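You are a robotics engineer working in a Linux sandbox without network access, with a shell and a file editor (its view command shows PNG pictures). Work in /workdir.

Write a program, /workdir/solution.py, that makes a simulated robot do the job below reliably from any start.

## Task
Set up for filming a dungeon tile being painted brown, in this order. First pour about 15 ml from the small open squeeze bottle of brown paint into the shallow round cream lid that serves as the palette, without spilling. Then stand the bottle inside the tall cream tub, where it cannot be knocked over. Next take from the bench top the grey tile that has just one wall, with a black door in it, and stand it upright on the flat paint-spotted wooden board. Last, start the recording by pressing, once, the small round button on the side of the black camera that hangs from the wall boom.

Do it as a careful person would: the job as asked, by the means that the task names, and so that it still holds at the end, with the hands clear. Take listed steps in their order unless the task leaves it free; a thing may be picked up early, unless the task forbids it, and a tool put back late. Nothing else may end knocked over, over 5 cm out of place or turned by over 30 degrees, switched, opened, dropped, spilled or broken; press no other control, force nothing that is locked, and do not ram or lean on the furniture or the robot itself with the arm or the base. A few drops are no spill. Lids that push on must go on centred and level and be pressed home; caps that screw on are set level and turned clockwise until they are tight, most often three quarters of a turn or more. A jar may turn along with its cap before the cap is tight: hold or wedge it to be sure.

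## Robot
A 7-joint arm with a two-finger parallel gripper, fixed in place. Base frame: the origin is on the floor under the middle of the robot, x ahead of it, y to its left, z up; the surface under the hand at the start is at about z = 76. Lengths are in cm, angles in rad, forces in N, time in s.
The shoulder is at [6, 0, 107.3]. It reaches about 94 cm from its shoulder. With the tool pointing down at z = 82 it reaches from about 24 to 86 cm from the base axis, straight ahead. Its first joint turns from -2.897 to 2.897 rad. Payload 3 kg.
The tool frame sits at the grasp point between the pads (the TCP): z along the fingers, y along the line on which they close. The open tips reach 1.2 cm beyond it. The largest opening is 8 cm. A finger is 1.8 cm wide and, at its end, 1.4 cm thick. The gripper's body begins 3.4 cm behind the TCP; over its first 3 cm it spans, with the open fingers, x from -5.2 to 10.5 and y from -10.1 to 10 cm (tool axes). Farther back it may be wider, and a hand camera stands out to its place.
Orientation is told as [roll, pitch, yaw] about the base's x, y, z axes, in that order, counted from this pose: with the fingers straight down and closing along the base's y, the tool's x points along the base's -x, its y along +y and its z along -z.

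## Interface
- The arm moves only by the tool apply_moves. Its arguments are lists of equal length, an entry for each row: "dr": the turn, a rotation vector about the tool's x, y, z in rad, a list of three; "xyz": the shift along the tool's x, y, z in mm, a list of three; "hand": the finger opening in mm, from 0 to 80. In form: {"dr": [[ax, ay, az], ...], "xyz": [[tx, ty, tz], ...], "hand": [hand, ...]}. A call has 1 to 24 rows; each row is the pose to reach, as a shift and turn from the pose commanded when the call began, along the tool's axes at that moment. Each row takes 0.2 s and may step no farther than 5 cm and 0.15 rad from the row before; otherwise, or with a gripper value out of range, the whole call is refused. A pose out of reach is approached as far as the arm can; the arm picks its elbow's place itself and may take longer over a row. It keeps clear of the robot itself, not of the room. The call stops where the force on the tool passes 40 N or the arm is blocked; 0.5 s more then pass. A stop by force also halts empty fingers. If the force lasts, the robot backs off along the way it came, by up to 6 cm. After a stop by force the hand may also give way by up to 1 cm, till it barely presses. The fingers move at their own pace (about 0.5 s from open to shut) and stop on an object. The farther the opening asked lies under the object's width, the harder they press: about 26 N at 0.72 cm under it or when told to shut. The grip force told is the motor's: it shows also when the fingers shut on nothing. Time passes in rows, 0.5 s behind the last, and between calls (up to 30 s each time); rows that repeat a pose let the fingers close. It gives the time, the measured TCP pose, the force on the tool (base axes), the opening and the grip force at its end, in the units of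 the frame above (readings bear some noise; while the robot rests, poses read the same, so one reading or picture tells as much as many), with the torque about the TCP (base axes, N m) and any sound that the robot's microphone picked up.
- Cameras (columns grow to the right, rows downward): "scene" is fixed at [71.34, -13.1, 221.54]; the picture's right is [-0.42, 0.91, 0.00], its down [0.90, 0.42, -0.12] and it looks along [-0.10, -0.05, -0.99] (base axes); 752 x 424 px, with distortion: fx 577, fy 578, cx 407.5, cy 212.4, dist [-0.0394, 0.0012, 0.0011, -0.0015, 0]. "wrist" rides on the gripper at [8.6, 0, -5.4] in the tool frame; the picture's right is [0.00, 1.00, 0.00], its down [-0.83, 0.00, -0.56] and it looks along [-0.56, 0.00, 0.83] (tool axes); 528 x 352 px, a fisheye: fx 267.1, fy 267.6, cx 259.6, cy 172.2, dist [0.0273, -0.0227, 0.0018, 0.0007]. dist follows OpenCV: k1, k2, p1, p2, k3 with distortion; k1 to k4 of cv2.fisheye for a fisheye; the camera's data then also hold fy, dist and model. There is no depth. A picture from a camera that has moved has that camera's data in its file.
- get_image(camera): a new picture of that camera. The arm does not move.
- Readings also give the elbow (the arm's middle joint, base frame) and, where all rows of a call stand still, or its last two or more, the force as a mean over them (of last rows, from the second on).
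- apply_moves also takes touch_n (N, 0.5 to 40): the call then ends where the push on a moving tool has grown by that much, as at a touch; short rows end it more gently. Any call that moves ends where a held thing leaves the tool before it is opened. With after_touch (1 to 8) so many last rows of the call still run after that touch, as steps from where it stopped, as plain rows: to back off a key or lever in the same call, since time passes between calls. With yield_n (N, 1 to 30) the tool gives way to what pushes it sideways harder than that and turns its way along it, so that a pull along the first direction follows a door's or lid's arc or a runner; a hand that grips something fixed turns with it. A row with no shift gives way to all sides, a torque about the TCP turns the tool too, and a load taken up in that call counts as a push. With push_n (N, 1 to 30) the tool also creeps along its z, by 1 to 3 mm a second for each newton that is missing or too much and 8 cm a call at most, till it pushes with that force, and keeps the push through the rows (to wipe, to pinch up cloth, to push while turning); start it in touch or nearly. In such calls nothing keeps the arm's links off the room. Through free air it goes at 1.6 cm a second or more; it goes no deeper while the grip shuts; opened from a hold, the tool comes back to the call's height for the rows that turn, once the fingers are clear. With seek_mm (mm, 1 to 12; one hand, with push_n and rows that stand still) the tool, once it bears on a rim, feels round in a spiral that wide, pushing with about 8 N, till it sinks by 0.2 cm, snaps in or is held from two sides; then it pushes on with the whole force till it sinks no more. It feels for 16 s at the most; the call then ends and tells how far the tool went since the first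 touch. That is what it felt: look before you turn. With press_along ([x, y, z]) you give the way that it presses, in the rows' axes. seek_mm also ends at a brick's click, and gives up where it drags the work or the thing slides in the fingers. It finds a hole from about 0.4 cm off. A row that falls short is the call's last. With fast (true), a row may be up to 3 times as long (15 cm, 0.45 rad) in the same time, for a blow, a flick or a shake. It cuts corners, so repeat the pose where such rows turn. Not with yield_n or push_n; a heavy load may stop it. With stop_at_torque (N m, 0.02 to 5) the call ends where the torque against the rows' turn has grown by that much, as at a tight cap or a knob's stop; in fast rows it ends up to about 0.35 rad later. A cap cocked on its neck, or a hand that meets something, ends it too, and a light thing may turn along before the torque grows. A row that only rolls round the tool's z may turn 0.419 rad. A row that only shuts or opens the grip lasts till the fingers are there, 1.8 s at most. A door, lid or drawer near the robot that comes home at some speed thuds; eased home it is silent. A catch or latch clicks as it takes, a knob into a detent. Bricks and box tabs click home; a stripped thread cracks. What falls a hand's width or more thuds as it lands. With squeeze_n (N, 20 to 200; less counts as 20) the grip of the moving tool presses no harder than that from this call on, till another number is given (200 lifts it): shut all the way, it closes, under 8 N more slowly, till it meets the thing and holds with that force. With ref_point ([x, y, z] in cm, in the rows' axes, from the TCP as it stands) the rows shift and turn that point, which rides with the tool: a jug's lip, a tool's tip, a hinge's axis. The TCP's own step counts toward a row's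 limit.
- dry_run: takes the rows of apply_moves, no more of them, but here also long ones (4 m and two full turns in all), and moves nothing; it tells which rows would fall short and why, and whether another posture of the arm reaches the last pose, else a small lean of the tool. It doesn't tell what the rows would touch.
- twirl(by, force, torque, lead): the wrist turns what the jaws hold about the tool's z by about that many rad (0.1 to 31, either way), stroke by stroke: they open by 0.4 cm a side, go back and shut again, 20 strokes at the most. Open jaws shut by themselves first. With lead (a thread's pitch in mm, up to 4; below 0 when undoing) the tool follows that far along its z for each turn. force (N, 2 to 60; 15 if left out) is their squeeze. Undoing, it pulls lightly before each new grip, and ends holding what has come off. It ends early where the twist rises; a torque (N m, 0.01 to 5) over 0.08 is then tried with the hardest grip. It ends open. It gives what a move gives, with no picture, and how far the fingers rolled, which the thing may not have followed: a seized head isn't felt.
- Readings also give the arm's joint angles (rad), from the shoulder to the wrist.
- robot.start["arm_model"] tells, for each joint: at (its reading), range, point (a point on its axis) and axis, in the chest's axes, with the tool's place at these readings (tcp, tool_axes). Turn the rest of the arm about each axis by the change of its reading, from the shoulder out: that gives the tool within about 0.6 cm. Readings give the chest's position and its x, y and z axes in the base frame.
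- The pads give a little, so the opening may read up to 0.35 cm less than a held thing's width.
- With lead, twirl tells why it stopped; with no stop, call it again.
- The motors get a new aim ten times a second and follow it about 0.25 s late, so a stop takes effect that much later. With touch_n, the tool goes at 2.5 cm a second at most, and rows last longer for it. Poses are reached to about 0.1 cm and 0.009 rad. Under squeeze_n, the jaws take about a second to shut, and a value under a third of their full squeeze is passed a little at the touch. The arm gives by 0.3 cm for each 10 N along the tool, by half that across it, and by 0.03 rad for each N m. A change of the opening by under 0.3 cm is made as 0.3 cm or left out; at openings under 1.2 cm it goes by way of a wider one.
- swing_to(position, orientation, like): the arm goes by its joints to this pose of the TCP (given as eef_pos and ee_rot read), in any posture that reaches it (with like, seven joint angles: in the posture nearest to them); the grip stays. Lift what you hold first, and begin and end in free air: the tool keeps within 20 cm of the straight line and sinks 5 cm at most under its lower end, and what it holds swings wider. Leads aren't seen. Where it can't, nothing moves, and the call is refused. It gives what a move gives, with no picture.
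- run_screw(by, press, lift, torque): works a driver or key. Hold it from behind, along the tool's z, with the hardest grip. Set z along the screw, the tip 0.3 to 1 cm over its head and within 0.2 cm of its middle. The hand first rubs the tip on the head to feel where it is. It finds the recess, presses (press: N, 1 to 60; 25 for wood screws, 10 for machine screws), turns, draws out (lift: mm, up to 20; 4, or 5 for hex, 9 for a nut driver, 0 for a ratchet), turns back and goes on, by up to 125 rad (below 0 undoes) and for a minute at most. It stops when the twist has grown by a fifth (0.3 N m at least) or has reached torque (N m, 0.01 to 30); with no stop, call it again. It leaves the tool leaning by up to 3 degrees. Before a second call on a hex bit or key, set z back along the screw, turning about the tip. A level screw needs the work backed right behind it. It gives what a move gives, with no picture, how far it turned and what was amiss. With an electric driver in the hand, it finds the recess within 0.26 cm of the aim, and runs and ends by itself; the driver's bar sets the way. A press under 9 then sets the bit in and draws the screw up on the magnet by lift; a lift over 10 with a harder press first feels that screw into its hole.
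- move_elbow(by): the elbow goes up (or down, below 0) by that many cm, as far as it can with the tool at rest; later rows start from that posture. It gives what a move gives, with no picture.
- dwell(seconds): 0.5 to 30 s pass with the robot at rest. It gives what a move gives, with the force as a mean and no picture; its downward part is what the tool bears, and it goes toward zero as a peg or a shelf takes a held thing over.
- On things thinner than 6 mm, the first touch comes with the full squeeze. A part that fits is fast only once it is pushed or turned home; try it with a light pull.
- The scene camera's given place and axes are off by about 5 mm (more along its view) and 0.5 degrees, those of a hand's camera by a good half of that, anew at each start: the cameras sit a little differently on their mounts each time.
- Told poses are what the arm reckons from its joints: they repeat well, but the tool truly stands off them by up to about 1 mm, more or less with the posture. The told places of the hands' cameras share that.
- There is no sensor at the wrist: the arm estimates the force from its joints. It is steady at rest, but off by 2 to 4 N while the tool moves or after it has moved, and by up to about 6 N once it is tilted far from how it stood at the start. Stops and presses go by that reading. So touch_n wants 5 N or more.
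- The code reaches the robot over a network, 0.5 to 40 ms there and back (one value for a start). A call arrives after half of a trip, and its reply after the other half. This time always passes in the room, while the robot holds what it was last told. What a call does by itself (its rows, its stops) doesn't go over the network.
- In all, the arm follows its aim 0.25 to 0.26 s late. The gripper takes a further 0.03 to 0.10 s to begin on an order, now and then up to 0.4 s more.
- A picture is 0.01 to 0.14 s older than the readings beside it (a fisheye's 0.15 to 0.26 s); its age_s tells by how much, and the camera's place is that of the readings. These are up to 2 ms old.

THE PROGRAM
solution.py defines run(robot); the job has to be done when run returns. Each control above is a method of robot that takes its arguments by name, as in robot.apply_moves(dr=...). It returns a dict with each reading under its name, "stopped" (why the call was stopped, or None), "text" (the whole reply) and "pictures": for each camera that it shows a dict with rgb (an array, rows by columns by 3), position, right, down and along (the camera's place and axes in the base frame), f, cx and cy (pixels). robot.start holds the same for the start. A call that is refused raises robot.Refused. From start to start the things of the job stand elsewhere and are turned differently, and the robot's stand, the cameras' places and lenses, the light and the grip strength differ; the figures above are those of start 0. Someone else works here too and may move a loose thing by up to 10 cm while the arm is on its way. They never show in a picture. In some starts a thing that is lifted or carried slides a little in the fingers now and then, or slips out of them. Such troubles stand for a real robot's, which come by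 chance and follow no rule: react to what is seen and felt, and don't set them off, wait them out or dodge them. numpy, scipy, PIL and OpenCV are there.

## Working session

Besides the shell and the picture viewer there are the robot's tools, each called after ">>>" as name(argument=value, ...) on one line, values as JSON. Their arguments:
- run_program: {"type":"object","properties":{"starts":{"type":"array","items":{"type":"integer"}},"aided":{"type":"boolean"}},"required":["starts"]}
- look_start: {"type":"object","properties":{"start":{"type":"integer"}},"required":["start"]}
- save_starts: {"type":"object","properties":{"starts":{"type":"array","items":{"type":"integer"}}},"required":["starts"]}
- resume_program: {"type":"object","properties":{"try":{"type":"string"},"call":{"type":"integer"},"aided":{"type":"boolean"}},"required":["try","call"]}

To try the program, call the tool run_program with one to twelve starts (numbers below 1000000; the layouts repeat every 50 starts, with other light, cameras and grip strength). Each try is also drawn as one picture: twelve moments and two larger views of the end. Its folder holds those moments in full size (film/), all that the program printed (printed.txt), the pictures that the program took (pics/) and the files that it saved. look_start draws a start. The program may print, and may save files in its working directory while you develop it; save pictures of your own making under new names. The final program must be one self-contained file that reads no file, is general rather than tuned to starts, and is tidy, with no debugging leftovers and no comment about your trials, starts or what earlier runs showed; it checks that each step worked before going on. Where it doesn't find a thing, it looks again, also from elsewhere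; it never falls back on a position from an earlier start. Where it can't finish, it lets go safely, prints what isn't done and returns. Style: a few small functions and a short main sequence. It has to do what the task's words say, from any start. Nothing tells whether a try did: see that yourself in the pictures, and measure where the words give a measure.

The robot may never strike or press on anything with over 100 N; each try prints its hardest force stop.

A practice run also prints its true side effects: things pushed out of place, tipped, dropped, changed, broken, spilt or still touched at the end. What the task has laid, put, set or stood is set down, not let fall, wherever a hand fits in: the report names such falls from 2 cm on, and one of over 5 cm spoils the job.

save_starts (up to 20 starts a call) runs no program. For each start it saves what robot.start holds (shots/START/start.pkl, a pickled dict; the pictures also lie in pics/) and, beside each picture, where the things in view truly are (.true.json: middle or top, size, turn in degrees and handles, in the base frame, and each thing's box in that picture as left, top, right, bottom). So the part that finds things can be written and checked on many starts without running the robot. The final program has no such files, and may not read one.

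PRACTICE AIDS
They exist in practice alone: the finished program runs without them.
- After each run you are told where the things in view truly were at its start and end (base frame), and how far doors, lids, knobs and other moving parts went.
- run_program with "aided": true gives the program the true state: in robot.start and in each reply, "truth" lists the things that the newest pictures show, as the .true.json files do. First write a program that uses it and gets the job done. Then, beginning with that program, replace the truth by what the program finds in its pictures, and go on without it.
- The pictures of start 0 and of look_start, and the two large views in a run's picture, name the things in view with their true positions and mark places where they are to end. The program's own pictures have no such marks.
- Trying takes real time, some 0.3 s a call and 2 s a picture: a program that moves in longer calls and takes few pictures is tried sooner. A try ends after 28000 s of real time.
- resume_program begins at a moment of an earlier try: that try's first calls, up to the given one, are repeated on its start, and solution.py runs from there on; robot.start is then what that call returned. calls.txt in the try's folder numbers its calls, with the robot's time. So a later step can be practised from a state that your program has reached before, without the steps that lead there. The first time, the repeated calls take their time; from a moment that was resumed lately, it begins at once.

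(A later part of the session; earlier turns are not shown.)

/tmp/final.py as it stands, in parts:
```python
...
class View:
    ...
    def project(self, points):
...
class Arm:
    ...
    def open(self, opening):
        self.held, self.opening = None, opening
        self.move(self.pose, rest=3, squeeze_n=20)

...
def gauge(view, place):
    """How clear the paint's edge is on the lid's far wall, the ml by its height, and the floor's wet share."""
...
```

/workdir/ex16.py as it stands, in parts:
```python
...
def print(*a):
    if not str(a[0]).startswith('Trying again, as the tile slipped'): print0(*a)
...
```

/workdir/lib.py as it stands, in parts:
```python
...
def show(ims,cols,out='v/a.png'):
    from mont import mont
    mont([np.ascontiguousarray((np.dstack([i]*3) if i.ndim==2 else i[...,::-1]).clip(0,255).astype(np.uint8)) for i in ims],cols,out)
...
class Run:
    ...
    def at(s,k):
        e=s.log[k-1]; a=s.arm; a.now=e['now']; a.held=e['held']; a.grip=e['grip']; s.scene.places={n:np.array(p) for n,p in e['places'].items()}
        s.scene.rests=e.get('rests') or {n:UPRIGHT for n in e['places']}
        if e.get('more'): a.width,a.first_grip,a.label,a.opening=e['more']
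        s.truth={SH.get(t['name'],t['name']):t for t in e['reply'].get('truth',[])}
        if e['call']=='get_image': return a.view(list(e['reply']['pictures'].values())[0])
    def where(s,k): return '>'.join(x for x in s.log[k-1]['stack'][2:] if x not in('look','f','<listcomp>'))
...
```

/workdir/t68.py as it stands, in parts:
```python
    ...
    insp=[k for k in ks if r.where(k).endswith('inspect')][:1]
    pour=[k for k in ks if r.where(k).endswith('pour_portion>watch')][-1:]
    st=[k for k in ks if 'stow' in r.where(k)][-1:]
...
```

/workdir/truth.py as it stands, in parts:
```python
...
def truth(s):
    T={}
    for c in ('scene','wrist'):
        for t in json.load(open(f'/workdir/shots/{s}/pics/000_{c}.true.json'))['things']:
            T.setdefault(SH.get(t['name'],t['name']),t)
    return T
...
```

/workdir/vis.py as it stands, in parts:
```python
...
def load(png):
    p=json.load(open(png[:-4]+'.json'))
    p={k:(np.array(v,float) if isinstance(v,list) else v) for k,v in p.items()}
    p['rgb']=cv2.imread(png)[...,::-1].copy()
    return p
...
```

>>> run_program(starts=[600,601,602,603,604,605,606,607,608,609], aided=true)

```text
start 600: the program ran to its end; ended at 269 s after 136 calls; force stops 0; side effects: none; picture: runs/070_start600/film.png
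truly, at the start (base frame, cm): earth stone paint bottle middle [70.2, -23.4, 81.1], turned -121.0 degrees; palette lid middle [52.2, -46.6, 76.9], turned -87.0 degrees; cream mixing tub middle [90.1, -10.1, 80.0], turned 88.0 degrees; single doorway tile middle [59.2, 9.1, 78.9], turned -145.0 degrees; drying board middle [45.8, -31.4, 76.3], turned -12.0 degrees; overhead camera record key middle [61.3, -46.1, 103.5], slid to -0.0 (shut 0.0, open 0.2)
truly, at the end (base frame, cm): earth stone paint bottle middle [89.9, -10.0, 81.5], turned -152.0 degrees; palette lid middle [52.2, -46.6, 76.9], turned -87.0 degrees; cream mixing tub middle [90.1, -10.0, 80.0], turned 88.0 degrees; single doorway tile middle [45.8, -31.3, 79.5], turned -177.0 degrees; drying board middle [45.8, -31.4, 76.3], turned -12.0 degrees
truly, parts that move: overhead camera record key slides from 0 (shut) to 2 (open) mm: -0 at the start, -0 to 1.4 on the way, -0 at the end; overhead camera turns from -35 (shut) to 35 (open) degrees: -35 at the start, -35 to -33.4 on the way, -33.4 at the end; tripod camera shutter key slides from 0 (shut) to 2 (open) mm: -0 at the start, -0 to -0 on the way, -0 at the end; tripod camera record key slides from 0 (shut) to 2 (open) mm: -0 at the start, -0 to -0 on the way, -0 at the end
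(86.9/86) | ml 9.3/62 | (87.9/87) | ml 10.9/57 | ml 11.1/60 | (89.5/89) | ml 16.1/64 | button [ 61.55 -45.97 103.42] yaw -72 q 0.93 | depth [-0.06  0.03 -0.03] click | cpu 69

start 601: the program ran to its end; ended at 304 s after 153 calls; force stops 0; side effects: none; picture: runs/070_start601/film.png
truly, at the start (base frame, cm): earth stone paint bottle middle [10.1, 69.7, 81.1], turned 148.0 degrees; palette lid middle [39.1, 77.2, 76.9], turned 34.0 degrees; cream mixing tub middle [22.5, 89.6, 80.0], turned -22.0 degrees; single doorway tile middle [0.4, 62.9, 78.9], turned -25.0 degrees; drying board middle [35.2, 56.3, 76.3], turned 168.0 degrees; overhead camera record key middle [41.1, 66.3, 103.5], slid to -0.0 (shut 0.0, open 0.2)
truly, at the end (base frame, cm): earth stone paint bottle middle [22.1, 88.6, 81.5], turned 75.0 degrees; palette lid middle [39.1, 77.2, 76.9], turned 34.0 degrees; cream mixing tub middle [22.5, 89.6, 80.0], turned -22.0 degrees; single doorway tile middle [35.0, 56.3, 79.5], turned -101.0 degrees; drying board middle [35.2, 56.3, 76.3], turned 168.0 degrees
truly, parts that move: overhead camera record key slides from 0 (shut) to 2 (open) mm: -0 at the start, -0 to 1.4 on the way, -0 at the end; overhead camera turns from -35 (shut) to 35 (open) degrees: -35 at the start, -35 to -34.9 on the way, -34.9 at the end
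(86.8/85) | ml 8.7/61/0.9 | (88.2/86) | ml 8.9/57/0.9 | (89.4/87) | ml 9.8/60/0.9 | (90.6/89) | ml 14.0/50/0.8 | ml 16.5/65 | button [ 40.89  66.24 103.5 ] yaw 16 q 0.94 | depth [0.09 0.1  0.05] click | cpu 71

start 602: the program ran to its end; ended at 344 s after 180 calls; force stops 0; side effects: none; picture: runs/070_start602/film.png
truly, at the start (base frame, cm): earth stone paint bottle middle [21.8, 59.2, 81.1], turned -163.0 degrees; palette lid middle [60.0, 29.7, 76.9], turned 122.0 degrees; cream mixing tub middle [46.0, 74.0, 80.0], turned -64.0 degrees; single doorway tile middle [19.6, 66.4, 78.9], turned 127.0 degrees; drying board middle [33.1, 52.9, 76.3], turned -161.0 degrees; overhead camera middle [41.5, 35.8, 102.7], turned to -35.0 degrees (shut -35.0, open 35.0)
truly, at the end (base frame, cm): earth stone paint bottle middle [46.2, 74.1, 81.5], turned -163.0 degrees; palette lid middle [60.0, 29.7, 76.9], turned 122.0 degrees; cream mixing tub middle [46.0, 74.0, 80.0], turned -64.0 degrees; single doorway tile middle [33.0, 53.1, 79.5], turned 111.0 degrees; drying board middle [33.1, 52.9, 76.3], turned -161.0 degrees; overhead camera record key middle [40.6, 39.0, 103.5], slid to -0.0 (shut 0.0, open 0.2); overhead camera middle [41.5, 35.8, 102.7], turned to -35.0 degrees (shut -35.0, open 35.0)
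truly, parts that move: overhead camera turns from -35 (shut) to 35 (open) degrees: -35 at the start, -35 to -35 on the way, -35 at the end; spare toggle switch turns from -20 (shut) to 20 (open) degrees: -20 at the start, -20 to -20 on the way, -20 at the end; camera boom turns from -12 (shut) to 75 (open) degrees: -12 at the start, -12 to -12 on the way, -12 at the end; tripod camera shutter key slides from 0 (shut) to 2 (open) mm: -0 at the start, -0 to -0 on the way, -0 at the end; tripod camera record key slides from 0 (shut) to 2 (open) mm: -0 at the start, -0 to -0 on the way, -0 at the end; overhead camera record key slides from 0 (shut) to 2 (open) mm: -0 at the start, -0 to 1.3 on the way, -0 at the end
Trying again, as the bottle slipped out of the fingers.
STOP 29 take stopped in row 5: the held thing left the tool; the commanded pose is now t | found bottle [22.1 59.6 76. ] up [0. 0. 1.] | (86.8/88) | ml 10.9/56/0.7 | ml 4.5/38 | ml 6.2/51 | SLID bottle 94 [ 0.1 -0.1  0.4 -0.9] | follow [0.  0.1 0.6 3.5] -0.48 | SLID bottle 101 [-0.2 -0.   0.1  2. ] | (88.0/90) | ml 19.4/62 | regrip | button [ 40.43  39.18 103.62] yaw -28 q 0.97 | depth [ 0.08  0.04 -0.01] click | cpu 94

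start 603: the program ran to its end; ended at 408 s after 218 calls; force stops 0; side effects: none; picture: runs/070_start603/film.png
truly, at the start (base frame, cm): earth stone paint bottle middle [56.6, 36.7, 81.1], turned 134.0 degrees; palette lid middle [61.5, -4.5, 76.9], turned 160.0 degrees; cream mixing tub middle [71.2, 20.5, 80.0], turned 132.0 degrees; single doorway tile middle [61.1, 54.8, 78.9], turned 7.0 degrees; drying board middle [44.3, 31.0, 76.3], turned 171.0 degrees; grey floor tile middle [34.6, 61.5, 76.4], turned -40.0 degrees
truly, at the end (base frame, cm): earth stone paint bottle middle [71.1, 20.5, 81.5], turned -38.0 degrees; palette lid middle [61.5, -4.5, 76.9], turned 160.0 degrees; cream mixing tub middle [71.2, 20.5, 80.0], turned 132.0 degrees; single doorway tile middle [43.5, 31.1, 79.5], turned -39.0 degrees; drying board middle [44.2, 31.0, 76.3], turned 171.0 degrees; overhead camera middle [73.3, 11.1, 102.7], turned to -35.0 degrees (shut -35.0, open 35.0)
truly, parts that move: overhead camera turns from -35 (shut) to 35 (open) degrees: -35 at the start, -35 to -35 on the way, -35 at the end; overhead camera record key slides from 0 (shut) to 2 (open) mm: -0 at the start, -0 to 1.4 on the way, -0 at the end
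Trying again, as the tile slipped out of the fingers.
(86.8/84) | ml 8.9/45/0.9 | ml 24.7/23 | ml 8.1/23/0.6 | (88.2/85) | ml 9.2/65 | (89.2/86) | ml 7.8/60 | (90.3/87) | ml 10.1/39 | ml 24.6/30 | ml 14.1/63 | SLID bottle 132 [-0.  -0.  -0.3  1.8] | STOP 160 set_down stopped in row 2: the held thing left the tool; the commanded pose is now t | found tile [43.9 31.8 76.6] up [0. 0. 1.] | button [ 72.32  14.44 103.62] yaw -27 q 0.96 | depth [-0.02  0.03 -0.02] click | cpu 109

start 604: the program ran to its end; ended at 259 s after 133 calls; force stops 0; side effects: none; picture: runs/070_start604/film.png
truly, at the start (base frame, cm): earth stone paint bottle middle [64.3, 42.3, 81.1], turned 140.0 degrees; palette lid middle [60.2, 10.1, 76.9], turned -76.0 degrees; cream mixing tub middle [69.4, 18.8, 80.0], turned 65.0 degrees; single doorway tile middle [48.9, 26.5, 78.9], turned 170.0 degrees; drying board middle [66.7, -5.0, 76.3], turned 21.0 degrees
truly, at the end (base frame, cm): earth stone paint bottle middle [69.3, 18.9, 81.5], turned 102.0 degrees; palette lid middle [60.2, 10.1, 76.9], turned -76.0 degrees; cream mixing tub middle [69.4, 18.8, 80.0], turned 65.0 degrees; single doorway tile middle [66.8, -5.1, 79.5], turned 126.0 degrees; drying board middle [66.7, -5.0, 76.3], turned 21.0 degrees
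truly, parts that move: overhead camera record key slides from 0 (shut) to 2 (open) mm: -0 at the start, -0 to 1.4 on the way, -0 at the end; overhead camera turns from -35 (shut) to 35 (open) degrees: -35 at the start, -35 to -35 on the way, -35 at the end
(86.6/88) | ml 9.1/59 | (88.3/90) | ml 14.2/40 | ml 13.1/38 | ml 17.7/68 | button [ 79.44   7.19 103.62] yaw -28 q 0.94 | depth [-0.08  0.02  0.07] click | cpu 67

start 605: the program ran to its end; ended at 268 s after 139 calls; force stops 0; side effects: none; picture: runs/070_start605/film.png
truly, at the start (base frame, cm): earth stone paint bottle middle [41.6, 67.1, 81.1], turned -133.0 degrees; palette lid middle [45.5, 24.1, 76.9], turned 4.0 degrees; cream mixing tub middle [58.2, 70.0, 80.0], turned -119.0 degrees; single doorway tile middle [33.6, 75.3, 78.9], turned 110.0 degrees; drying board middle [31.6, 36.4, 76.3], turned -98.0 degrees
truly, at the end (base frame, cm): earth stone paint bottle middle [57.9, 69.8, 81.5], turned 147.0 degrees; palette lid middle [45.5, 24.1, 76.9], turned 4.0 degrees; cream mixing tub middle [58.2, 70.0, 80.0], turned -119.0 degrees; single doorway tile middle [31.5, 36.4, 79.5], turned 68.0 degrees; drying board middle [31.6, 36.4, 76.3], turned -98.0 degrees; overhead camera middle [48.5, 28.7, 102.7], turned to -34.9 degrees (shut -35.0, open 35.0)
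truly, parts that move: overhead camera turns from -35 (shut) to 35 (open) degrees: -35 at the start, -35 to -34.9 on the way, -34.9 at the end; overhead camera record key slides from 0 (shut) to 2 (open) mm: -0 at the start, -0 to 1.3 on the way, -0 at the end; tripod camera shutter key slides from 0 (shut) to 2 (open) mm: -0 at the start, -0 to -0 on the way, -0 at the end
(86.9/86) | ml 9.3/54 | ml 9.8/69 | (88.1/87) | ml 13.2/52 | ml 12.8/60 | button [ 47.47  32.05 103.58] yaw -31 q 0.85 | depth [ 0.08 -0.01  0.03] click | cpu 78

start 606: the program ran to its end; ended at 246 s after 127 calls; force stops 0; side effects: none; picture: runs/070_start606/film.png
truly, at the start (base frame, cm): earth stone paint bottle middle [41.9, 81.0, 81.1], turned 51.0 degrees; palette lid middle [58.4, 38.6, 76.9], turned -33.0 degrees; cream mixing tub middle [29.1, 84.5, 80.0], turned -162.0 degrees; single doorway tile middle [31.9, 71.6, 78.9], turned 158.0 degrees; drying board middle [27.2, 50.8, 76.3], turned 121.0 degrees; overhead camera record key middle [51.1, 56.3, 103.5], slid to -0.0 (shut 0.0, open 0.2); overhead camera middle [54.0, 54.6, 102.7], turned to -35.0 degrees (shut -35.0, open 35.0)
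truly, at the end (base frame, cm): earth stone paint bottle middle [29.0, 84.6, 81.5], turned 80.0 degrees; palette lid middle [58.4, 38.6, 76.9], turned -33.0 degrees; cream mixing tub middle [29.1, 84.5, 80.0], turned -162.0 degrees; single doorway tile middle [27.2, 50.9, 79.5], turned 151.0 degrees; drying board middle [27.2, 50.8, 76.3], turned 121.0 degrees; overhead camera middle [54.0, 54.6, 102.7], turned to -34.7 degrees (shut -35.0, open 35.0)
truly, parts that move: overhead camera record key slides from 0 (shut) to 2 (open) mm: -0 at the start, -0 to 1.4 on the way, -0 at the end; overhead camera turns from -35 (shut) to 35 (open) degrees: -35 at the start, -35 to -34.7 on the way, -34.7 at the end
(86.5/87) | ml 10.1/56 | ml 8.7/64 | (88.3/88) | ml 15.8/61 | button [ 50.97  56.39 103.5 ] yaw 16 q 0.94 | depth [-0.02 -0.03 -0.01] click | cpu 67

start 607: the program ran to its end; ended at 333 s after 155 calls; force stops 0; side effects: doorway tile was dropped, not set down; single doorway tile was let fall 6 cm into its place; picture: runs/070_start607/film.png
truly, at the start (base frame, cm): earth stone paint bottle middle [62.8, 28.5, 81.1], turned -149.0 degrees; palette lid middle [66.8, 4.2, 76.9], turned 166.0 degrees; cream mixing tub middle [74.1, 31.8, 80.0], turned -137.0 degrees; single doorway tile middle [52.7, 27.0, 78.9], turned -47.0 degrees; drying board middle [51.9, 11.8, 76.3], turned 152.0 degrees; overhead camera record key middle [75.9, 10.8, 103.5], slid to -0.0 (shut 0.0, open 0.2); overhead camera middle [76.8, 7.5, 102.7], turned to -35.0 degrees (shut -35.0, open 35.0)
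truly, at the end (base frame, cm): earth stone paint bottle middle [73.9, 31.8, 81.5], turned -157.0 degrees; palette lid middle [66.8, 4.2, 76.9], turned 166.0 degrees; cream mixing tub middle [74.1, 31.8, 80.0], turned -137.0 degrees; single doorway tile middle [51.8, 11.6, 79.5], turned -59.0 degrees; drying board middle [51.9, 11.7, 76.3], turned 151.0 degrees; overhead camera record key middle [75.9, 10.8, 103.5], slid to -0.0 (shut 0.0, open 0.2); overhead camera middle [76.8, 7.5, 102.7], turned to -34.7 degrees (shut -35.0, open 35.0)
truly, parts that move: overhead camera record key slides from 0 (shut) to 2 (open) mm: -0 at the start, -0 to 1.4 on the way, -0 at the end; overhead camera turns from -35 (shut) to 35 (open) degrees: -35 at the start, -35 to -34.7 on the way, -34.7 at the end; camera boom turns from -12 (shut) to 75 (open) degrees: -12 at the start, -12 to -12 on the way, -12 at the end
Trying again, as the tile slipped out of the fingers.
(87.0/87) | ml 10.2/51 | ml 8.3/63 | (88.0/88) | ml 13.6/57 | STOP 95 travel the held thing left the tool; the commanded pose is now the measured one | found tile [53.2 11.4 76.6] up [0. 0. 1.] | button [ 75.86  10.85 103.42] yaw -27 q 0.94 | depth [ 0.02 -0.06 -0.09] click | cpu 123

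start 608: the program ran to its end; ended at 273 s after 137 calls; force stops 0; side effects: none; picture: runs/070_start608/film.png
truly, at the start (base frame, cm): earth stone paint bottle middle [41.5, 51.3, 81.1], turned -77.0 degrees; palette lid middle [50.9, 9.8, 76.9], turned -22.0 degrees; cream mixing tub middle [66.0, 57.8, 80.0], turned 34.0 degrees; single doorway tile middle [19.9, 44.1, 78.9], turned -14.0 degrees; drying board middle [30.6, 25.8, 76.3], turned 35.0 degrees; overhead camera record key middle [54.7, 24.9, 103.5], slid to -0.0 (shut 0.0, open 0.2); overhead camera middle [55.6, 21.6, 102.7], turned to -35.0 degrees (shut -35.0, open 35.0)
truly, at the end (base frame, cm): earth stone paint bottle middle [65.7, 57.7, 81.5], turned 174.0 degrees; palette lid middle [50.9, 9.8, 76.9], turned -22.0 degrees; cream mixing tub middle [66.0, 57.8, 80.0], turned 34.0 degrees; single doorway tile middle [30.7, 25.5, 79.5], turned -39.0 degrees; drying board middle [30.6, 25.8, 76.3], turned 35.0 degrees; overhead camera middle [55.6, 21.6, 102.7], turned to -34.9 degrees (shut -35.0, open 35.0)
truly, parts that move: overhead camera record key slides from 0 (shut) to 2 (open) mm: -0 at the start, -0 to 1.3 on the way, -0 at the end; overhead camera turns from -35 (shut) to 35 (open) degrees: -35 at the start, -35 to -34.9 on the way, -34.9 at the end; camera boom turns from -12 (shut) to 75 (open) degrees: -12 at the start, -12 to -12 on the way, -12 at the end; centre unit first drawer slides from 0 (shut) to 110 (open) mm: -0 at the start, -0 to -0 on the way, -0 at the end
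(86.5/85) | ml 9.0/65 | (87.9/86) | ml 9.9/60 | (88.9/87) | ml 14.8/65 | SLID bottle 88 [ 0.  -0.1 -0.2  2.9] | button [ 54.52  24.91 103.68] yaw -26 q 0.84 | depth [0.07 0.03 0.  ] click | cpu 73

start 609: the program ran to its end; ended at 273 s after 147 calls; force stops 0; side effects: none; picture: runs/070_start609/film.png
truly, at the start (base frame, cm): earth stone paint bottle middle [56.9, 15.5, 81.1], turned 59.0 degrees; palette lid middle [68.4, -5.9, 76.9], turned -51.0 degrees; cream mixing tub middle [86.1, 32.7, 80.0], turned 85.0 degrees; single doorway tile middle [60.8, 49.5, 78.9], turned 116.0 degrees; drying board middle [41.9, 21.7, 76.3], turned 152.0 degrees; overhead camera middle [76.8, 7.5, 102.7], turned to -35.0 degrees (shut -35.0, open 35.0)
truly, at the end (base frame, cm): earth stone paint bottle middle [85.8, 32.7, 81.5], turned -16.0 degrees; palette lid middle [68.4, -5.9, 76.9], turned -51.0 degrees; cream mixing tub middle [86.1, 32.7, 80.0], turned 85.0 degrees; single doorway tile middle [42.1, 21.7, 79.5], turned 107.0 degrees; drying board middle [42.0, 21.7, 76.3], turned 152.0 degrees; overhead camera middle [76.8, 7.5, 102.7], turned to -34.8 degrees (shut -35.0, open 35.0)
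truly, parts that move: overhead camera turns from -35 (shut) to 35 (open) degrees: -35 at the start, -35 to -34.8 on the way, -34.8 at the end; overhead camera record key slides from 0 (shut) to 2 (open) mm: -0 at the start, -0 to 1.5 on the way, -0 at the end; spare toggle switch turns from -20 (shut) to 20 (open) degrees: -20 at the start, -20 to -20 on the way, -20 at the end
(86.7/86) | ml 9.9/56 | ml 7.9/65 | (88.2/88) | ml 14.7/56 | ml 13.5/56 | ml 7.2/39 | button [ 75.68  11.09 103.38] yaw -28 q 0.94 | depth [0.11 0.06 0.02] click | cpu 67
```

```bash
cd /workdir && sed -n 84,125p runs/070_start607/calls.txt | cut -c1-170; tail -25 runs/070_start607/notes.txt
```

```text
84 170.0 s get_image
85 181.7 s apply_moves
86 183.8 s swing_to
87 185.2 s swing_to
88 186.2 s dwell
89 186.2 s get_image
90 188.2 s apply_moves
91 188.2 s get_image
92 191.4 s apply_moves
93 194.7 s apply_moves
94 196.4 s apply_moves
95 198.5 s swing_to
96 200.2 s apply_moves
97 201.9 s swing_to
98 202.9 s dwell
99 202.9 s get_image
100 203.1 s get_image
101 209.4 s swing_to
102 211.1 s swing_to
103 212.7 s swing_to
104 214.3 s swing_to
105 215.3 s dwell
106 215.3 s get_image
107 215.5 s get_image
108 231.3 s swing_to
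109 232.5 s swing_to
110 233.9 s swing_to
111 235.4 s swing_to
112 236.4 s dwell
113 236.4 s get_image
114 236.6 s get_image
115 267.5 s apply_moves
116 270.3 s swing_to
117 271.9 s swing_to
118 272.9 s dwell
119 272.9 s get_image
120 275.0 s apply_moves
121 275.0 s get_image
122 278.3 s apply_moves
123 281.8 s apply_moves
124 283.5 s apply_moves
125 285.2 s swing_to
inhand 76 [ 0.02  0.07 -0.12 -0.05]
slide [ 0.   -0.06 -0.    0.63] -0.7
confirm tub [-0.02 -0.04  0.  ] 0.61
down None [-0.01  0.03 -0.34] [0.1, 0.6, -0.5]
MOVED earth stone paint bottle [73.9 31.8 91.7]->[73.9 31.8 81.5] tilt 0 call 84
confirm tub [0.1  0.12 0.  ] 0.69
confirm tile [-0.44 -0.06 -0.01] 0.61
confirm tile [ 0.13 -0.2   0.03] 0.52
STOP 95 travel the held thing left the tool; the commanded pose is now the measured one
MOVED single doorway tile [52.7 27.  78.9]->[53.1 11.2 79.5] tilt 0 call 99
found tile [53.2 11.4 76.6] up [0. 0. 1.]
confirm tile [-0.19 -0.03 -0.08] 0.54
confirm tile [ 0.06  0.05 -0.03] 0.51
inhand 127 [ 0.14  0.19 -0.01  0.  ]
confirm board [-0.12 -0.23 -0.02] 0.78
inhand 129 [ 0.09  0.13 -0.01 -0.01]
confirm board [0. 0. 0.] 0.78
STOP 131 set_down stopped in row 13: the force on the tool changed by as much as was asked; t
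down stopped in row 13: the force on the tool changed by as much as was asked; the commanded pose now lies on the row's line, as far along as the tool got [ 0.   -0.02  0.  ] [1.8, 0.1, -0.5]
MOVED single doorway tile [51.9 11.6 85.5]->[51.8 11.6 79.5] tilt 0 call 136
confirm tile [-0.07 -0.07 -0.02] 0.53
confirm board [ 0.01 -0.04  0.01] 0.8
button [ 75.86  10.85 103.42] yaw -27 q 0.94
STOP 149 press_button stopped in row 20: the force on the tool changed by as much as was asked; t
depth [ 0.02 -0.06 -0.09] click
```

View /workdir/runs/070_start607/film.png

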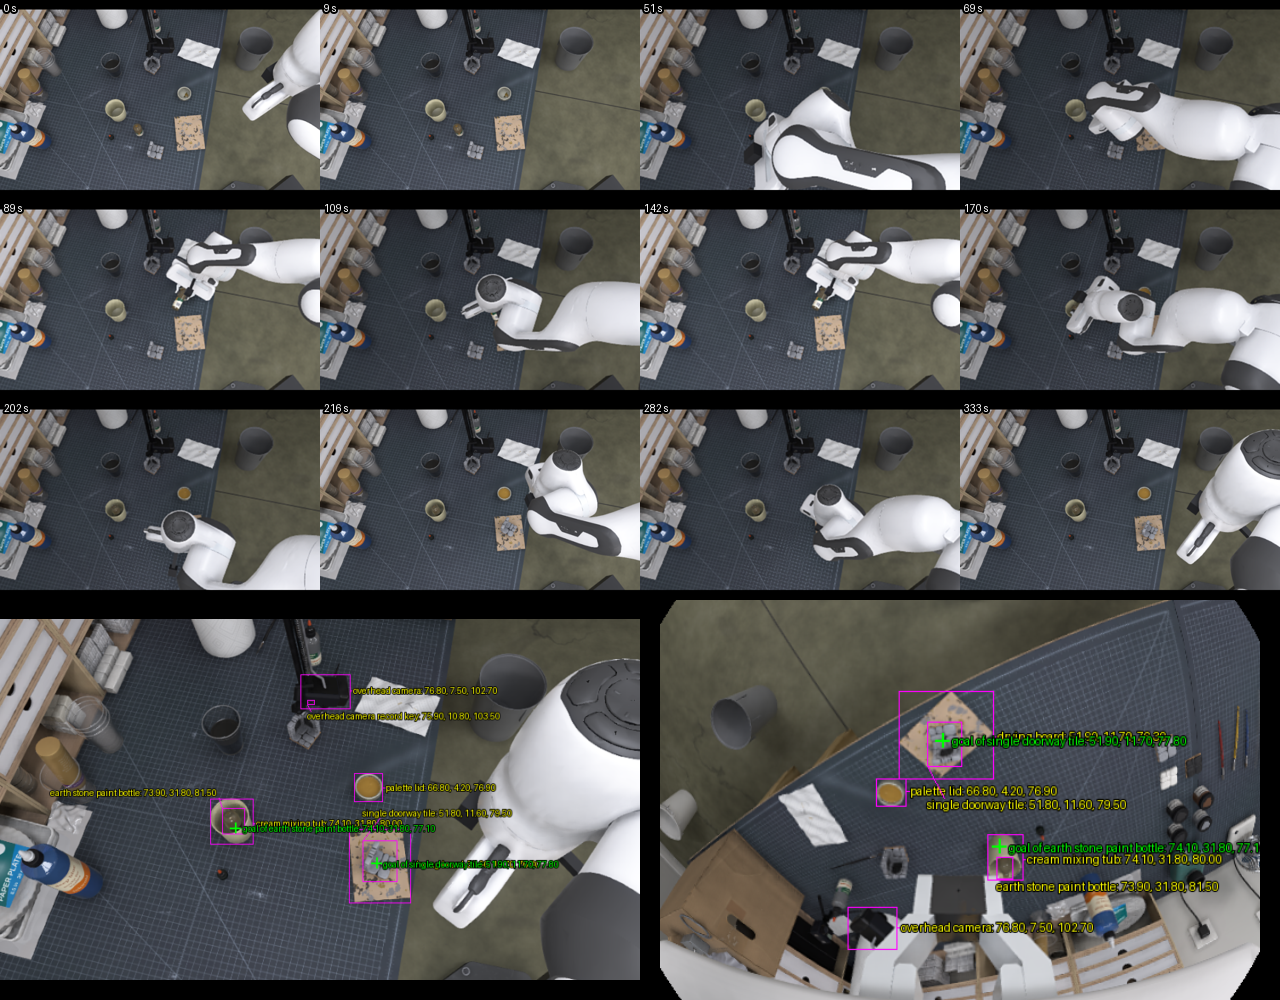

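```bash
cd /workdir && cat > t113.py <<'EOF'
import pickle,sys,numpy as np
st,log,_=pickle.load(open('runs/'+sys.argv[1]+'/log.pkl','rb'))
for k in range(int(sys.argv[2])-1,int(sys.argv[3])):
    e=log[k]; r=e['reply']; n=e['now']
    t=[ (u['centre'],u.get('tilt')) for u in r.get('truth',[]) if 'single door' in u['name']] if e['call']=='get_image' else ''
    print(k+1,e['call'],e['stack'][-2],n['time_s'],n['eef_pos'],np.round(n['ee_rot'],2),n['finger_gap'],n['gripper_force'],n['force'],(r.get('stopped') or '')[:50],r.get('heard'),t)
EOF
python3 t113.py 070_start607 91 99; python3 t113.py 070_start607 121 136; echo; python3 t113.py 070_start603 153 162
```

```text
91 get_image look 188.2 [53.75, 28.53, 85.83] [ 0.  -0.  -0.8] 7.97 0.0 [0.5, -1.0, -0.8]  None [([52.7, 27.0, 78.9], 0)]
92 apply_moves take 191.4 [53.94, 28.38, 80.83] [-0.01  0.   -0.78] 7.97 0.1 [1.6, -0.8, -0.5]  None 
93 apply_moves open 194.7 [53.95, 28.38, 80.84] [-0.    0.   -0.78] 1.07 18.9 [1.1, -1.2, -0.6]  None 
94 apply_moves take 196.4 [53.88, 28.33, 86.77] [-0.    0.   -0.78] 1.07 18.9 [0.4, 0.7, -0.3]  None 
95 swing_to travel 198.5 [53.74, 13.85, 90.2] [ 0.01  0.   -1.  ] 0.0 5.0 [1.1, 0.9, 1.4] the held thing left the tool; the commanded pose i None 
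96 apply_moves open 200.2 [53.8, 13.84, 90.28] [ 0.01  0.   -1.  ] 8.0 0.0 [1.4, -2.8, 0.2]  None 
97 swing_to travel 201.9 [47.84, 19.78, 94.06] [ 0.   -0.1  -0.79] 8.0 0.0 [1.0, 0.1, -0.5]  None 
98 dwell travel 202.9 [47.88, 19.79, 94.03] [ 0.   -0.1  -0.79] 8.0 0.0 [1.2, -0.6, 0.5]  None 
99 get_image look 202.9 [47.88, 19.79, 94.03] [ 0.   -0.1  -0.79] 8.0 0.0 [1.2, -0.6, 0.5]  None [([53.1, 11.2, 79.5], 0)]
121 get_image look 275.0 [54.67, 12.19, 86.44] [-0.    0.    2.05] 8.0 0.1 [0.2, -0.9, 1.0]  None [([53.1, 11.2, 79.5], 0)]
122 apply_moves take 278.3 [54.71, 12.17, 81.41] [ 0.   -0.    2.02] 8.0 0.0 [0.7, 1.0, -2.2]  None 
123 apply_moves open 281.8 [54.71, 12.17, 81.42] [ 0.   -0.    2.02] 1.07 17.3 [0.5, 0.9, -2.0]  None 
124 apply_moves take 283.5 [54.81, 12.16, 87.35] [ 0.   -0.    2.02] 1.07 17.2 [1.2, -0.4, -1.6]  None 
125 swing_to travel 285.2 [53.53, 13.0, 90.42] [ 0.   -0.    2.13] 1.07 16.5 [1.4, 0.5, -1.8]  None 
126 dwell travel 286.2 [53.55, 13.0, 90.39] [0.   0.   2.13] 1.07 16.6 [0.9, 0.6, -1.1]  None 
127 get_image look 286.2 [53.55, 13.0, 90.39] [0.   0.   2.13] 1.07 16.6 [0.9, 0.6, -1.1]  None [([51.9, 11.8, 88.5], 0)]
128 apply_moves move_tile 288.0 [53.55, 12.69, 87.39] [ 0.   -0.    2.11] 1.07 16.2 [2.6, 0.1, -0.4]  None 
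129 get_image look 288.0 [53.55, 12.69, 87.39] [ 0.   -0.    2.11] 1.07 16.2 [2.6, 0.1, -0.4]  None [([51.9, 11.6, 85.5], 0)]
130 apply_moves set_down 290.7 [53.5, 12.79, 83.94] [ 0.   -0.    2.11] 1.07 16.7 [1.0, -0.9, -0.7]  None 
131 apply_moves set_down 293.8 [53.5, 12.72, 81.4] [ 0.   -0.    2.11] 1.07 16.1 [1.8, 0.1, -0.5] stopped in row 13: the force on the tool changed b None 
132 apply_moves open 295.1 [53.5, 12.72, 81.4] [ 0.   -0.    2.11] 1.68 0.0 [1.6, 0.2, -1.0]  None 
133 apply_moves open 296.6 [53.5, 12.72, 81.4] [ 0.   -0.    2.11] 3.88 0.2 [1.6, 0.2, -1.0]  None 
134 apply_moves set_down 298.5 [53.44, 12.75, 85.38] [ 0.   -0.    2.11] 3.88 0.1 [1.3, 0.8, -1.0]  None 
135 apply_moves set_down 300.0 [53.51, 12.72, 92.38] [ 0.   -0.    2.11] 3.88 0.0 [0.6, 0.2, -0.4]  None 
136 get_image look 300.0 [53.51, 12.72, 92.38] [ 0.   -0.    2.11] 3.88 0.0 [0.6, 0.2, -0.4]  None [([51.8, 11.6, 79.5], 0)]

153 swing_to travel 293.3 [59.21, 49.71, 89.24] [ 0.01  0.01 -0.08] 1.06 18.3 [0.4, 0.5, -0.7]  None 
154 swing_to travel 295.2 [53.45, 41.76, 90.56] [ 0.01  0.01 -0.26] 1.02 19.4 [1.5, -0.7, -1.2]  None 
155 swing_to travel 296.7 [44.86, 32.68, 90.45] [ 0.   -0.   -0.44] 1.02 18.8 [-0.3, -1.3, -1.1]  None 
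156 dwell travel 297.7 [44.86, 32.7, 90.4] [-0.   -0.   -0.44] 1.02 19.3 [-0.4, -1.3, -1.4]  None 
157 get_image look 297.7 [44.86, 32.7, 90.4] [-0.   -0.   -0.44] 1.02 19.3 [-0.4, -1.3, -1.4]  None [([44.3, 31.1, 86.3], 6)]
158 apply_moves move_tile 299.5 [44.78, 32.78, 87.38] [ 0.    0.   -0.42] 1.02 19.1 [0.5, -2.3, -1.1]  None 
159 get_image look 299.5 [44.78, 32.78, 87.38] [ 0.    0.   -0.42] 1.02 19.1 [0.5, -2.3, -1.1]  None [([44.2, 31.2, 83.3], 6)]
160 apply_moves set_down 301.1 [44.83, 32.75, 85.16] [-0.    0.   -0.41] 0.0 8.9 [0.8, 0.4, -0.1] stopped in row 2: the held thing left the tool; th None 
161 apply_moves open 302.8 [44.84, 32.76, 85.18] [-0.    0.   -0.41] 7.99 0.1 [0.3, -0.2, 0.1]  None 
162 swing_to travel 304.7 [37.29, 34.89, 94.08] [ 0.   -0.1  -0.26] 7.99 0.0 [1.6, -1.3, -0.6]  None 
```

```bash
cd /workdir && sed -n 20,60p lib.py; python3 - <<'EOF'
import pickle
st,log,_=pickle.load(open('runs/070_start604/log.pkl','rb'))
for t in st['truth']:
    if 'lid' in t['name'] or 'earth' in t['name']: print(t)
EOF
grep -l "ml" t*.py | tr '\n' ' '
```

```text
    for n,now,r in log:
        arm.now=now; arm.opening=now['finger_gap']
        V.append((n,arm.view(list(r['pictures'].values())[0])))
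    return arm,V
def show(ims,cols,out='v/a.png'):
    from mont import mont
    mont([np.ascontiguousarray((np.dstack([i]*3) if i.ndim==2 else i[...,::-1]).clip(0,255).astype(np.uint8)) for i in ims],cols,out)
def offline_scene(s):
    f=sorted(glob.glob(f'runs/013_start{s}'))[-1]
    arm,V=load_run(f,False); sc=Scene(arm)
    ok=sc.take_stock([v for n,v in V[1::2]],[v for n,v in V[2::2]])
    return sc,ok,V
def height_picture(sc,half=55,k=5):
    c=sc.middle[:2].round().astype(int); H=np.pad(sc.heights,60)[c[0]+175-half:c[0]+175+half,c[1]+175-half:c[1]+175+half]
    im=cv2.applyColorMap((np.sqrt(H/42)*255).astype(np.uint8),cv2.COLORMAP_TURBO)[...,::-1]
    im=cv2.resize(np.ascontiguousarray(im),None,fx=k,fy=k,interpolation=0)
    P=lambda p:(int((p[1]-c[1]+half+.5)*k),int((p[0]-c[0]+half+.5)*k))
    for n,p in sc.places.items(): cv2.circle(im,P(p),int(THINGS.get(n,4)*k),(255,255,255),1); cv2.putText(im,n[:3],P(p),0,.4,(255,255,255))
    for p in sc.cups: cv2.circle(im,P(p),4*k,(255,0,255),1)
    return im
class Run:
    def __init__(s,folder):
        s.start,s.log,extra=pickle.load(open('runs/'+folder+'/log.pkl','rb')); s.arm=Arm(fake(s.start)); s.scene=Scene(s.arm)
        if extra: s.scene.heights,s.scene.cups=extra
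        s.pics=[k+1 for k,e in enumerate(s.log) if e['call']=='get_image']
    def at(s,k):
        e=s.log[k-1]; a=s.arm; a.now=e['now']; a.held=e['held']; a.grip=e['grip']; s.scene.places={n:np.array(p) for n,p in e['places'].items()}
        s.scene.rests=e.get('rests') or {n:UPRIGHT for n in e['places']}
        if e.get('more'): a.width,a.first_grip,a.label,a.opening=e['more']
        s.truth={SH.get(t['name'],t['name']):t for t in e['reply'].get('truth',[])}
        if e['call']=='get_image': return a.view(list(e['reply']['pictures'].values())[0])
    def where(s,k): return '>'.join(x for x in s.log[k-1]['stack'][2:] if x not in('look','f','<listcomp>'))
    def picture(s,k,lines=True):
        v=s.at(k); im=v.camera['rgb'].copy()
        if lines:
            for n,p in s.scene.places.items():
                if n!=s.arm.held and (np.r_[p[:2],80]-v.eye)@v.axes[2]>3: draw(v,n,p,im,s.scene.rests[n])
            if s.arm.held:
                for c,p in SHAPES[s.arm.held]: cv2.polylines(im,[v.outline(apply(s.arm.pose@np.linalg.inv(s.arm.grip),p))],True,(0,255,0),1,cv2.LINE_AA,4)
        cv2.putText(im,f'{k} {s.where(k)}',(20,14),0,0.45,(255,255,0)); return cv2.resize(im,(528,352))
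def crop(v,p,half=45,k=4):
{'name': 'earth stone paint bottle', 'centre': [64.3, 42.3, 81.1], 'size': [3.2, 3.2, 10.1], 'yaw': 140.0, 'tilt': 0, 'foot_top_z': [76.0, 86.1]}
{'name': 'palette lid', 'centre': [60.2, 10.1, 76.9], 'size': [5.8, 5.8, 1.8], 'yaw': -76.0, 'tilt': 0, 'foot_top_z': [76.0, 77.7]}
t43.py t57.py t71.py t72.py t73.py t74.py t75.py t84.py 
```

```bash
cd /workdir && export OMP_NUM_THREADS=1 OPENBLAS_NUM_THREADS=1; sed -n 60,70p lib.py; cat > t114.py <<'EOF'
from lib import *
import lib
note=brief=lambda *a:None
lib.note=lib.brief=note
ims=[]
for f in sys.argv[1:]:
    r=Run(f); tilt=None
    for k in r.pics:
        w=r.where(k)
        if 'pour_portion>watch' in w:
            r.at(k); tilt=r.truth['bottle']['tilt'] if 'bottle' in r.truth else tilt
        if 'lid_content>inspect' in w:
            v=r.at(k); p=r.log[min(k,len(r.log)-1)]['places']['lid']
            c,a,wet=gauge(v,p)
            u,vv=v.project([*p[:2],77]).astype(int); h=int(3.6*267/np.linalg.norm(v.eye-[*p[:2],77]))
            im=cv2.resize(np.pad(v.camera['rgb'],((99,99),(99,99),(0,0)))[vv+99-h:vv+99+h,u+99-h:u+99+h],(210,210),interpolation=cv2.INTER_CUBIC)
            cv2.putText(im,f'{f[-3:]} t{tilt} {a:.1f}/{c*100:.0f}',(2,12),0,0.45,(255,255,0)); ims.append(im)
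show(ims,6)
EOF
python3 t114.py 070_start600 070_start601 070_start602 070_start604 070_start606 070_start608 070_start609
```

```text
def crop(v,p,half=45,k=4):
    u,w=v.project([*p[:2],77]).round().astype(int); im=np.pad(v.camera['rgb'],((half,half),(half,half),(0,0)))[w:w+2*half,u:u+2*half]
    return cv2.resize(im,None,fx=k,fy=k,interpolation=cv2.INTER_CUBIC)
def unroll(v,place):
    away=np.arctan2(*(place[:2]-v.eye[:2])[::-1])+np.linspace(-1.2,1.2,240)[:,None]
    z=np.linspace(2.8,-0.6,171)
    wall=np.stack(np.broadcast_arrays(LID_BORE*np.cos(away),LID_BORE*np.sin(away),z),-1)+(*place[:2],BENCH)
    im=v.sample(v.rgb,wall).transpose(1,0,2).copy()
    for h in (0.25,1.0,1.75): im[int(round((2.8-h)*50)),::20]=(255,0,255)
    return cv2.resize(im,(360,256))
def side_view(v,p):
```

View /workdir/v/a.png

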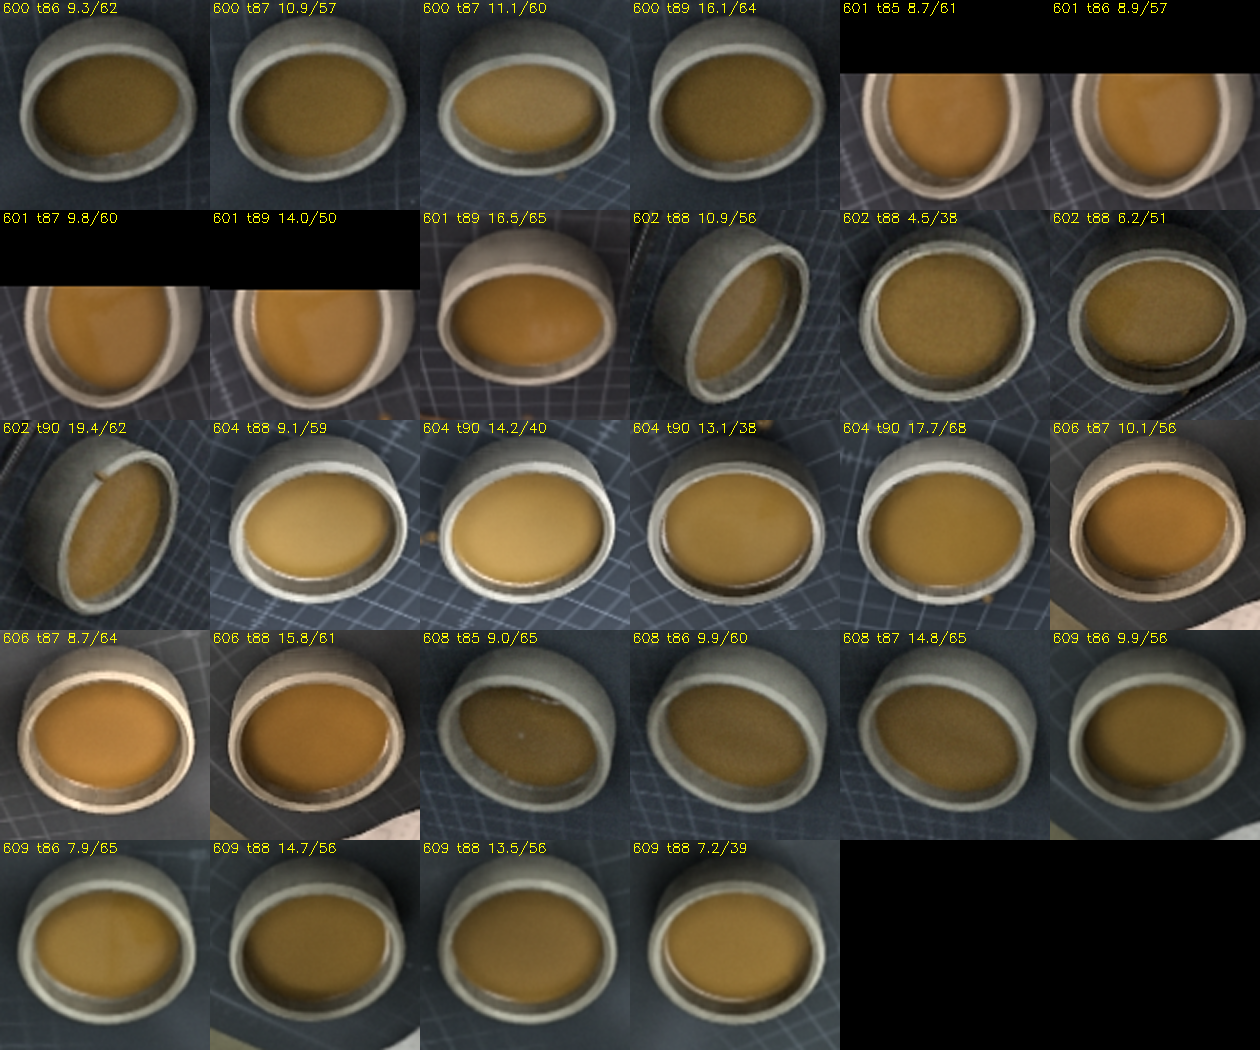

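```bash
cd /workdir && for f in t75.py t84.py; do echo "== $f"; cut -c1-260 $f | head -30; done; for f in ex*.py; do grep -l "pour\|tilt" $f; done | tr '\n' ' '; grep -h -o "spil[^;]*" runs/*/printed.txt 2>/dev/null | head; ls runs/070_start600
```

```text
== t75.py
from t72 import *
R=np.array([(e['ml'],*gauge(V(e),e['place'])) for e in L]); R=R[np.argsort(-R[:,1])]
for lo,hi in((0,7.5),(7.5,13.5),(13.5,40)):
    m=(R[:,0]>lo)&(R[:,0]<=hi)&(R[:,1]>0.45); print('  ',' '.join(f'{r[0]:.0f}:{r[2]:.0f}/{r[1]*100:.0f}'+(f'/{r[3]:.1f}' if r[3]<0.9 else '') for r in R[m]))
== t84.py
from t72 import *
R=np.array([(e['ml'],*gauge(V(e),e['place'])) for e in L]); R=R[np.argsort(-R[:,1])]
print(len(R))
for lo,hi in((7.5,11.5),(11.5,13.6),(13.6,16.5),(16.5,40)):
    m=(R[:,0]>lo)&(R[:,0]<=hi)&(R[:,3]>0.75); print(lo,hi,' '.join(f'{r[2]:.0f}/{r[1]*100:.0f}' for r in R[m]))
ex10.py ex11.py ex15.py ex16.py ex4.py ex5.py ex6.py calls.txt
film
film.png
log.pkl
notes.txt
pics
printed.txt
solution.py
```

```bash
cd /workdir && for f in t71.py t72.py ex15.py ex16.py; do echo "== $f"; cut -c1-300 $f | head -40; done
```

```text
== t71.py
# cache: lid pictures after portions, with the volume by true tilt
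from lib import *
note=lambda *a:None
ml=lambda t:np.interp(t,[79,80,81,82,83,84,85,86,87,88,89,91,95,103],[0,1,2.2,3.7,5.3,7,8.6,10.7,13,15.3,17.6,21.5,27,33])
L=[]
for f in sorted(g for a in sys.argv[1:] for g in glob.glob(f'runs/{a}*')):
    if not os.path.exists(f+'/log.pkl'): continue
    try: r=Run(f[5:])
    except Exception as e: print(f,'skip'); continue
    top=0; seq=[]
    for k in r.pics:
        e=r.log[k-1]; w=r.where(k)
        if e['args']['camera']!='wrist': continue
        T=[t for t in e['reply'].get('truth',[]) if t['name']=='earth stone paint bottle']
        if T and e['held']=='bottle' and 'pour' in w and 'watch' in w: seq.append(T[0]['tilt'])
        if w.endswith('inspect') and e['held']=='bottle' and 'stow' not in w and k<len(r.log):
            if len(seq)>1: top=max(top,np.mean(seq[-2:]),max(seq)-0.5)
            seq=[]
            v=r.at(k); p=r.log[k]['places']['lid']; t=r.truth.get('lid')
            if t is None or np.linalg.norm(p[:2]-t['centre'][:2])>0.8: continue
            L.append(dict(f=f[5:],k=k,ml=float(ml(top)),top=top,cam=v.camera,eye=v.eye,tint=v.tint,place=p,side='side_look' in w))
pickle.dump(L,open('v/lids.pkl','wb')); print(len(L))
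for f in dict.fromkeys(e['f'] for e in L): print(f,[e['top'] for e in L if e['f']==f])
== t72.py
from lib import *
note=lambda *a:None
L=[e for e in pickle.load(open('v/lids.pkl','rb')) if e['f']>'035']
class V(View):
    def __init__(s,e):
        s.camera=e['cam']; s.eye=e['eye']; s.axes=np.array([s.camera[k] for k in('right','down','along')]); s.rgb=s.camera['rgb'].astype(np.float32); s.tint=e['tint']
def seat(v,p):
    lid=standing([*p[:2],v.bearing(p)])
    rim=steepest_fall(v,v.rgb[...,0].copy(),lid,LID_RIM+np.linspace(-0.4,0.4,33),LID_HEIGHT)[0]
    return lid@shift(rim-LID_RIM)
if __name__=='__main__':
    ims=[]; S=sorted([e for e in L if 8<e['ml']<22],key=lambda e:e['ml'])[int(sys.argv[1])::2]
    for e in S:
        v=V(e); lid=seat(v,e['place']); z=np.linspace(2.4,-0.4,85); a=np.linspace(-1.1,1.1,90)
        P=np.stack(np.broadcast_arrays(LID_BORE*np.cos(a),LID_BORE*np.sin(a),z[:,None]),-1)
        im=v.sample(v.rgb,apply(lid,P)); w=np.log((im[...,0]+8)/(im[...,2]+8))
        wm=cv2.applyColorMap((w*170).clip(0,255).astype(np.uint8),cv2.COLORMAP_TURBO)[...,::-1]
        c=cv2.resize(np.hstack([(im*1.4).clip(0,255),wm]).astype(np.uint8),None,fx=1.4,fy=2)
        h=LID_FLOOR+e['ml']/20; cv2.line(c,(110,int((2.4-h)*60)),(142,int((2.4-h)*60)),(255,0,255)); 
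        d=np.r_[e['place'][:2],77]-v.eye
        cv2.putText(c,f"{e['f'][9:]} {e['ml']:.0f} g{gauge(v,e['place']):.0f} d{np.degrees(np.arcsin(-d[2]/np.linalg.norm(d))):.0f} r{np.linalg.norm(d):.0f}",(3,12),0,0.45,(255,255,0)); ims.append(c)
    show(ims,6)
== ex15.py

def side_look(scene,view):
    joints=scene.arm.joints
    scene.gaze('lid',(17,21,26),view.bearing(scene.places['lid'])); v=scene.inspect('lid')
    scene.arm.travel(joints); return v
def run(robot):
    scene=Scene(Arm(robot)); scene.survey()
    f=86.5+3*(abs(robot.start['pictures']['scene']['position'][2])*7.3%1)
    for t in (f-6,f-4.5,f-3,f-1.5,f):
        attempt(pour_portion,scene,t); v=attempt(Scene.inspect,scene,'lid'); a=gauge(v,scene.places['lid'])
        b=gauge(side_look(scene,v),scene.places['lid']); brief(f'ml {a:.1f} {b:.1f}')
    dump(scene)
== ex16.py

import pickle,glob
def _run(robot):
    t=robot.start['time_s']; p=robot.start.get('eef_pos')
    C=[(abs(e['now']['time_s']-t)+np.abs(np.subtract(e['now']['eef_pos'],p)).sum(),f,k+1) for f in open('/workdir/which.txt').read().split() for k,e in enumerate(pickle.load(open('/workdir/runs/'+f+'/log.pkl','rb'))[1]) if e['call']=='get_image']
    _,folder,call=min(C)
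    arm,scene=restore(robot,folder,int(call)); rng=np.random.default_rng(int(t))
    home=scene.places['tile'].copy(); reach=scene.reach; state={'drop':True}
    def true():
        T=[t for c in ('wrist','scene') for t in robot.r.get_image(camera=c)['truth'] if t['name']=='single doorway tile']
        return f"true {T[0]['centre']} t{T[0]['tilt']}" if T else 'unseen'
    def hook(name,*a,**k):
        if name=='board' and state['drop']:
            state['drop']=False
            for _ in range(200):
                p=home+(scene.places['board']-home)*rng.uniform(0,0.8)+rng.normal(size=3)*3
                if scene.vacant(apply(standing(p),rings((5,0),(2,0)))).all() and all(np.linalg.norm((p-scene.places[n])[:2])>THINGS[n]+5 for n in ('lid','tub','board')): break
            tilt=turn('y',rng.uniform(-0.1,0.7))@turn('x',rng.uniform(-0.6,0.6)); z=rng.uniform(6,12)
            scene.go([[standing([*p[:2],h])@shift(z=z)@tilt@arm.grip] for h in HEADINGS],rng.random(24)*2)
            arm.now=robot.apply_moves(dr=[[0,0,0]]*3,xyz=[[0,0,0]]*3,hand=[80]*3); arm.now=robot.apply_moves(dr=[[0,0,0]]*3,xyz=[[0,0,0]]*3,hand=[0]*3)
            brief('DROP '+true()); arm.check()
        return reach(name,*a,**k)
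    scene.reach=hook
    for i in range(4):
        state['drop']=True
        try: attempt(move_tile,scene)
        except Trouble as e: brief(f'FAILED {e}'); break
        brief('=> '+true())
print0=print
def print(*a):
    if not str(a[0]).startswith('Trying again, as the tile slipped'): print0(*a)
_b=brief
def brief(t):
    if not t.startswith(('MOVED single','SOUND','SLID')): _b(t)
```

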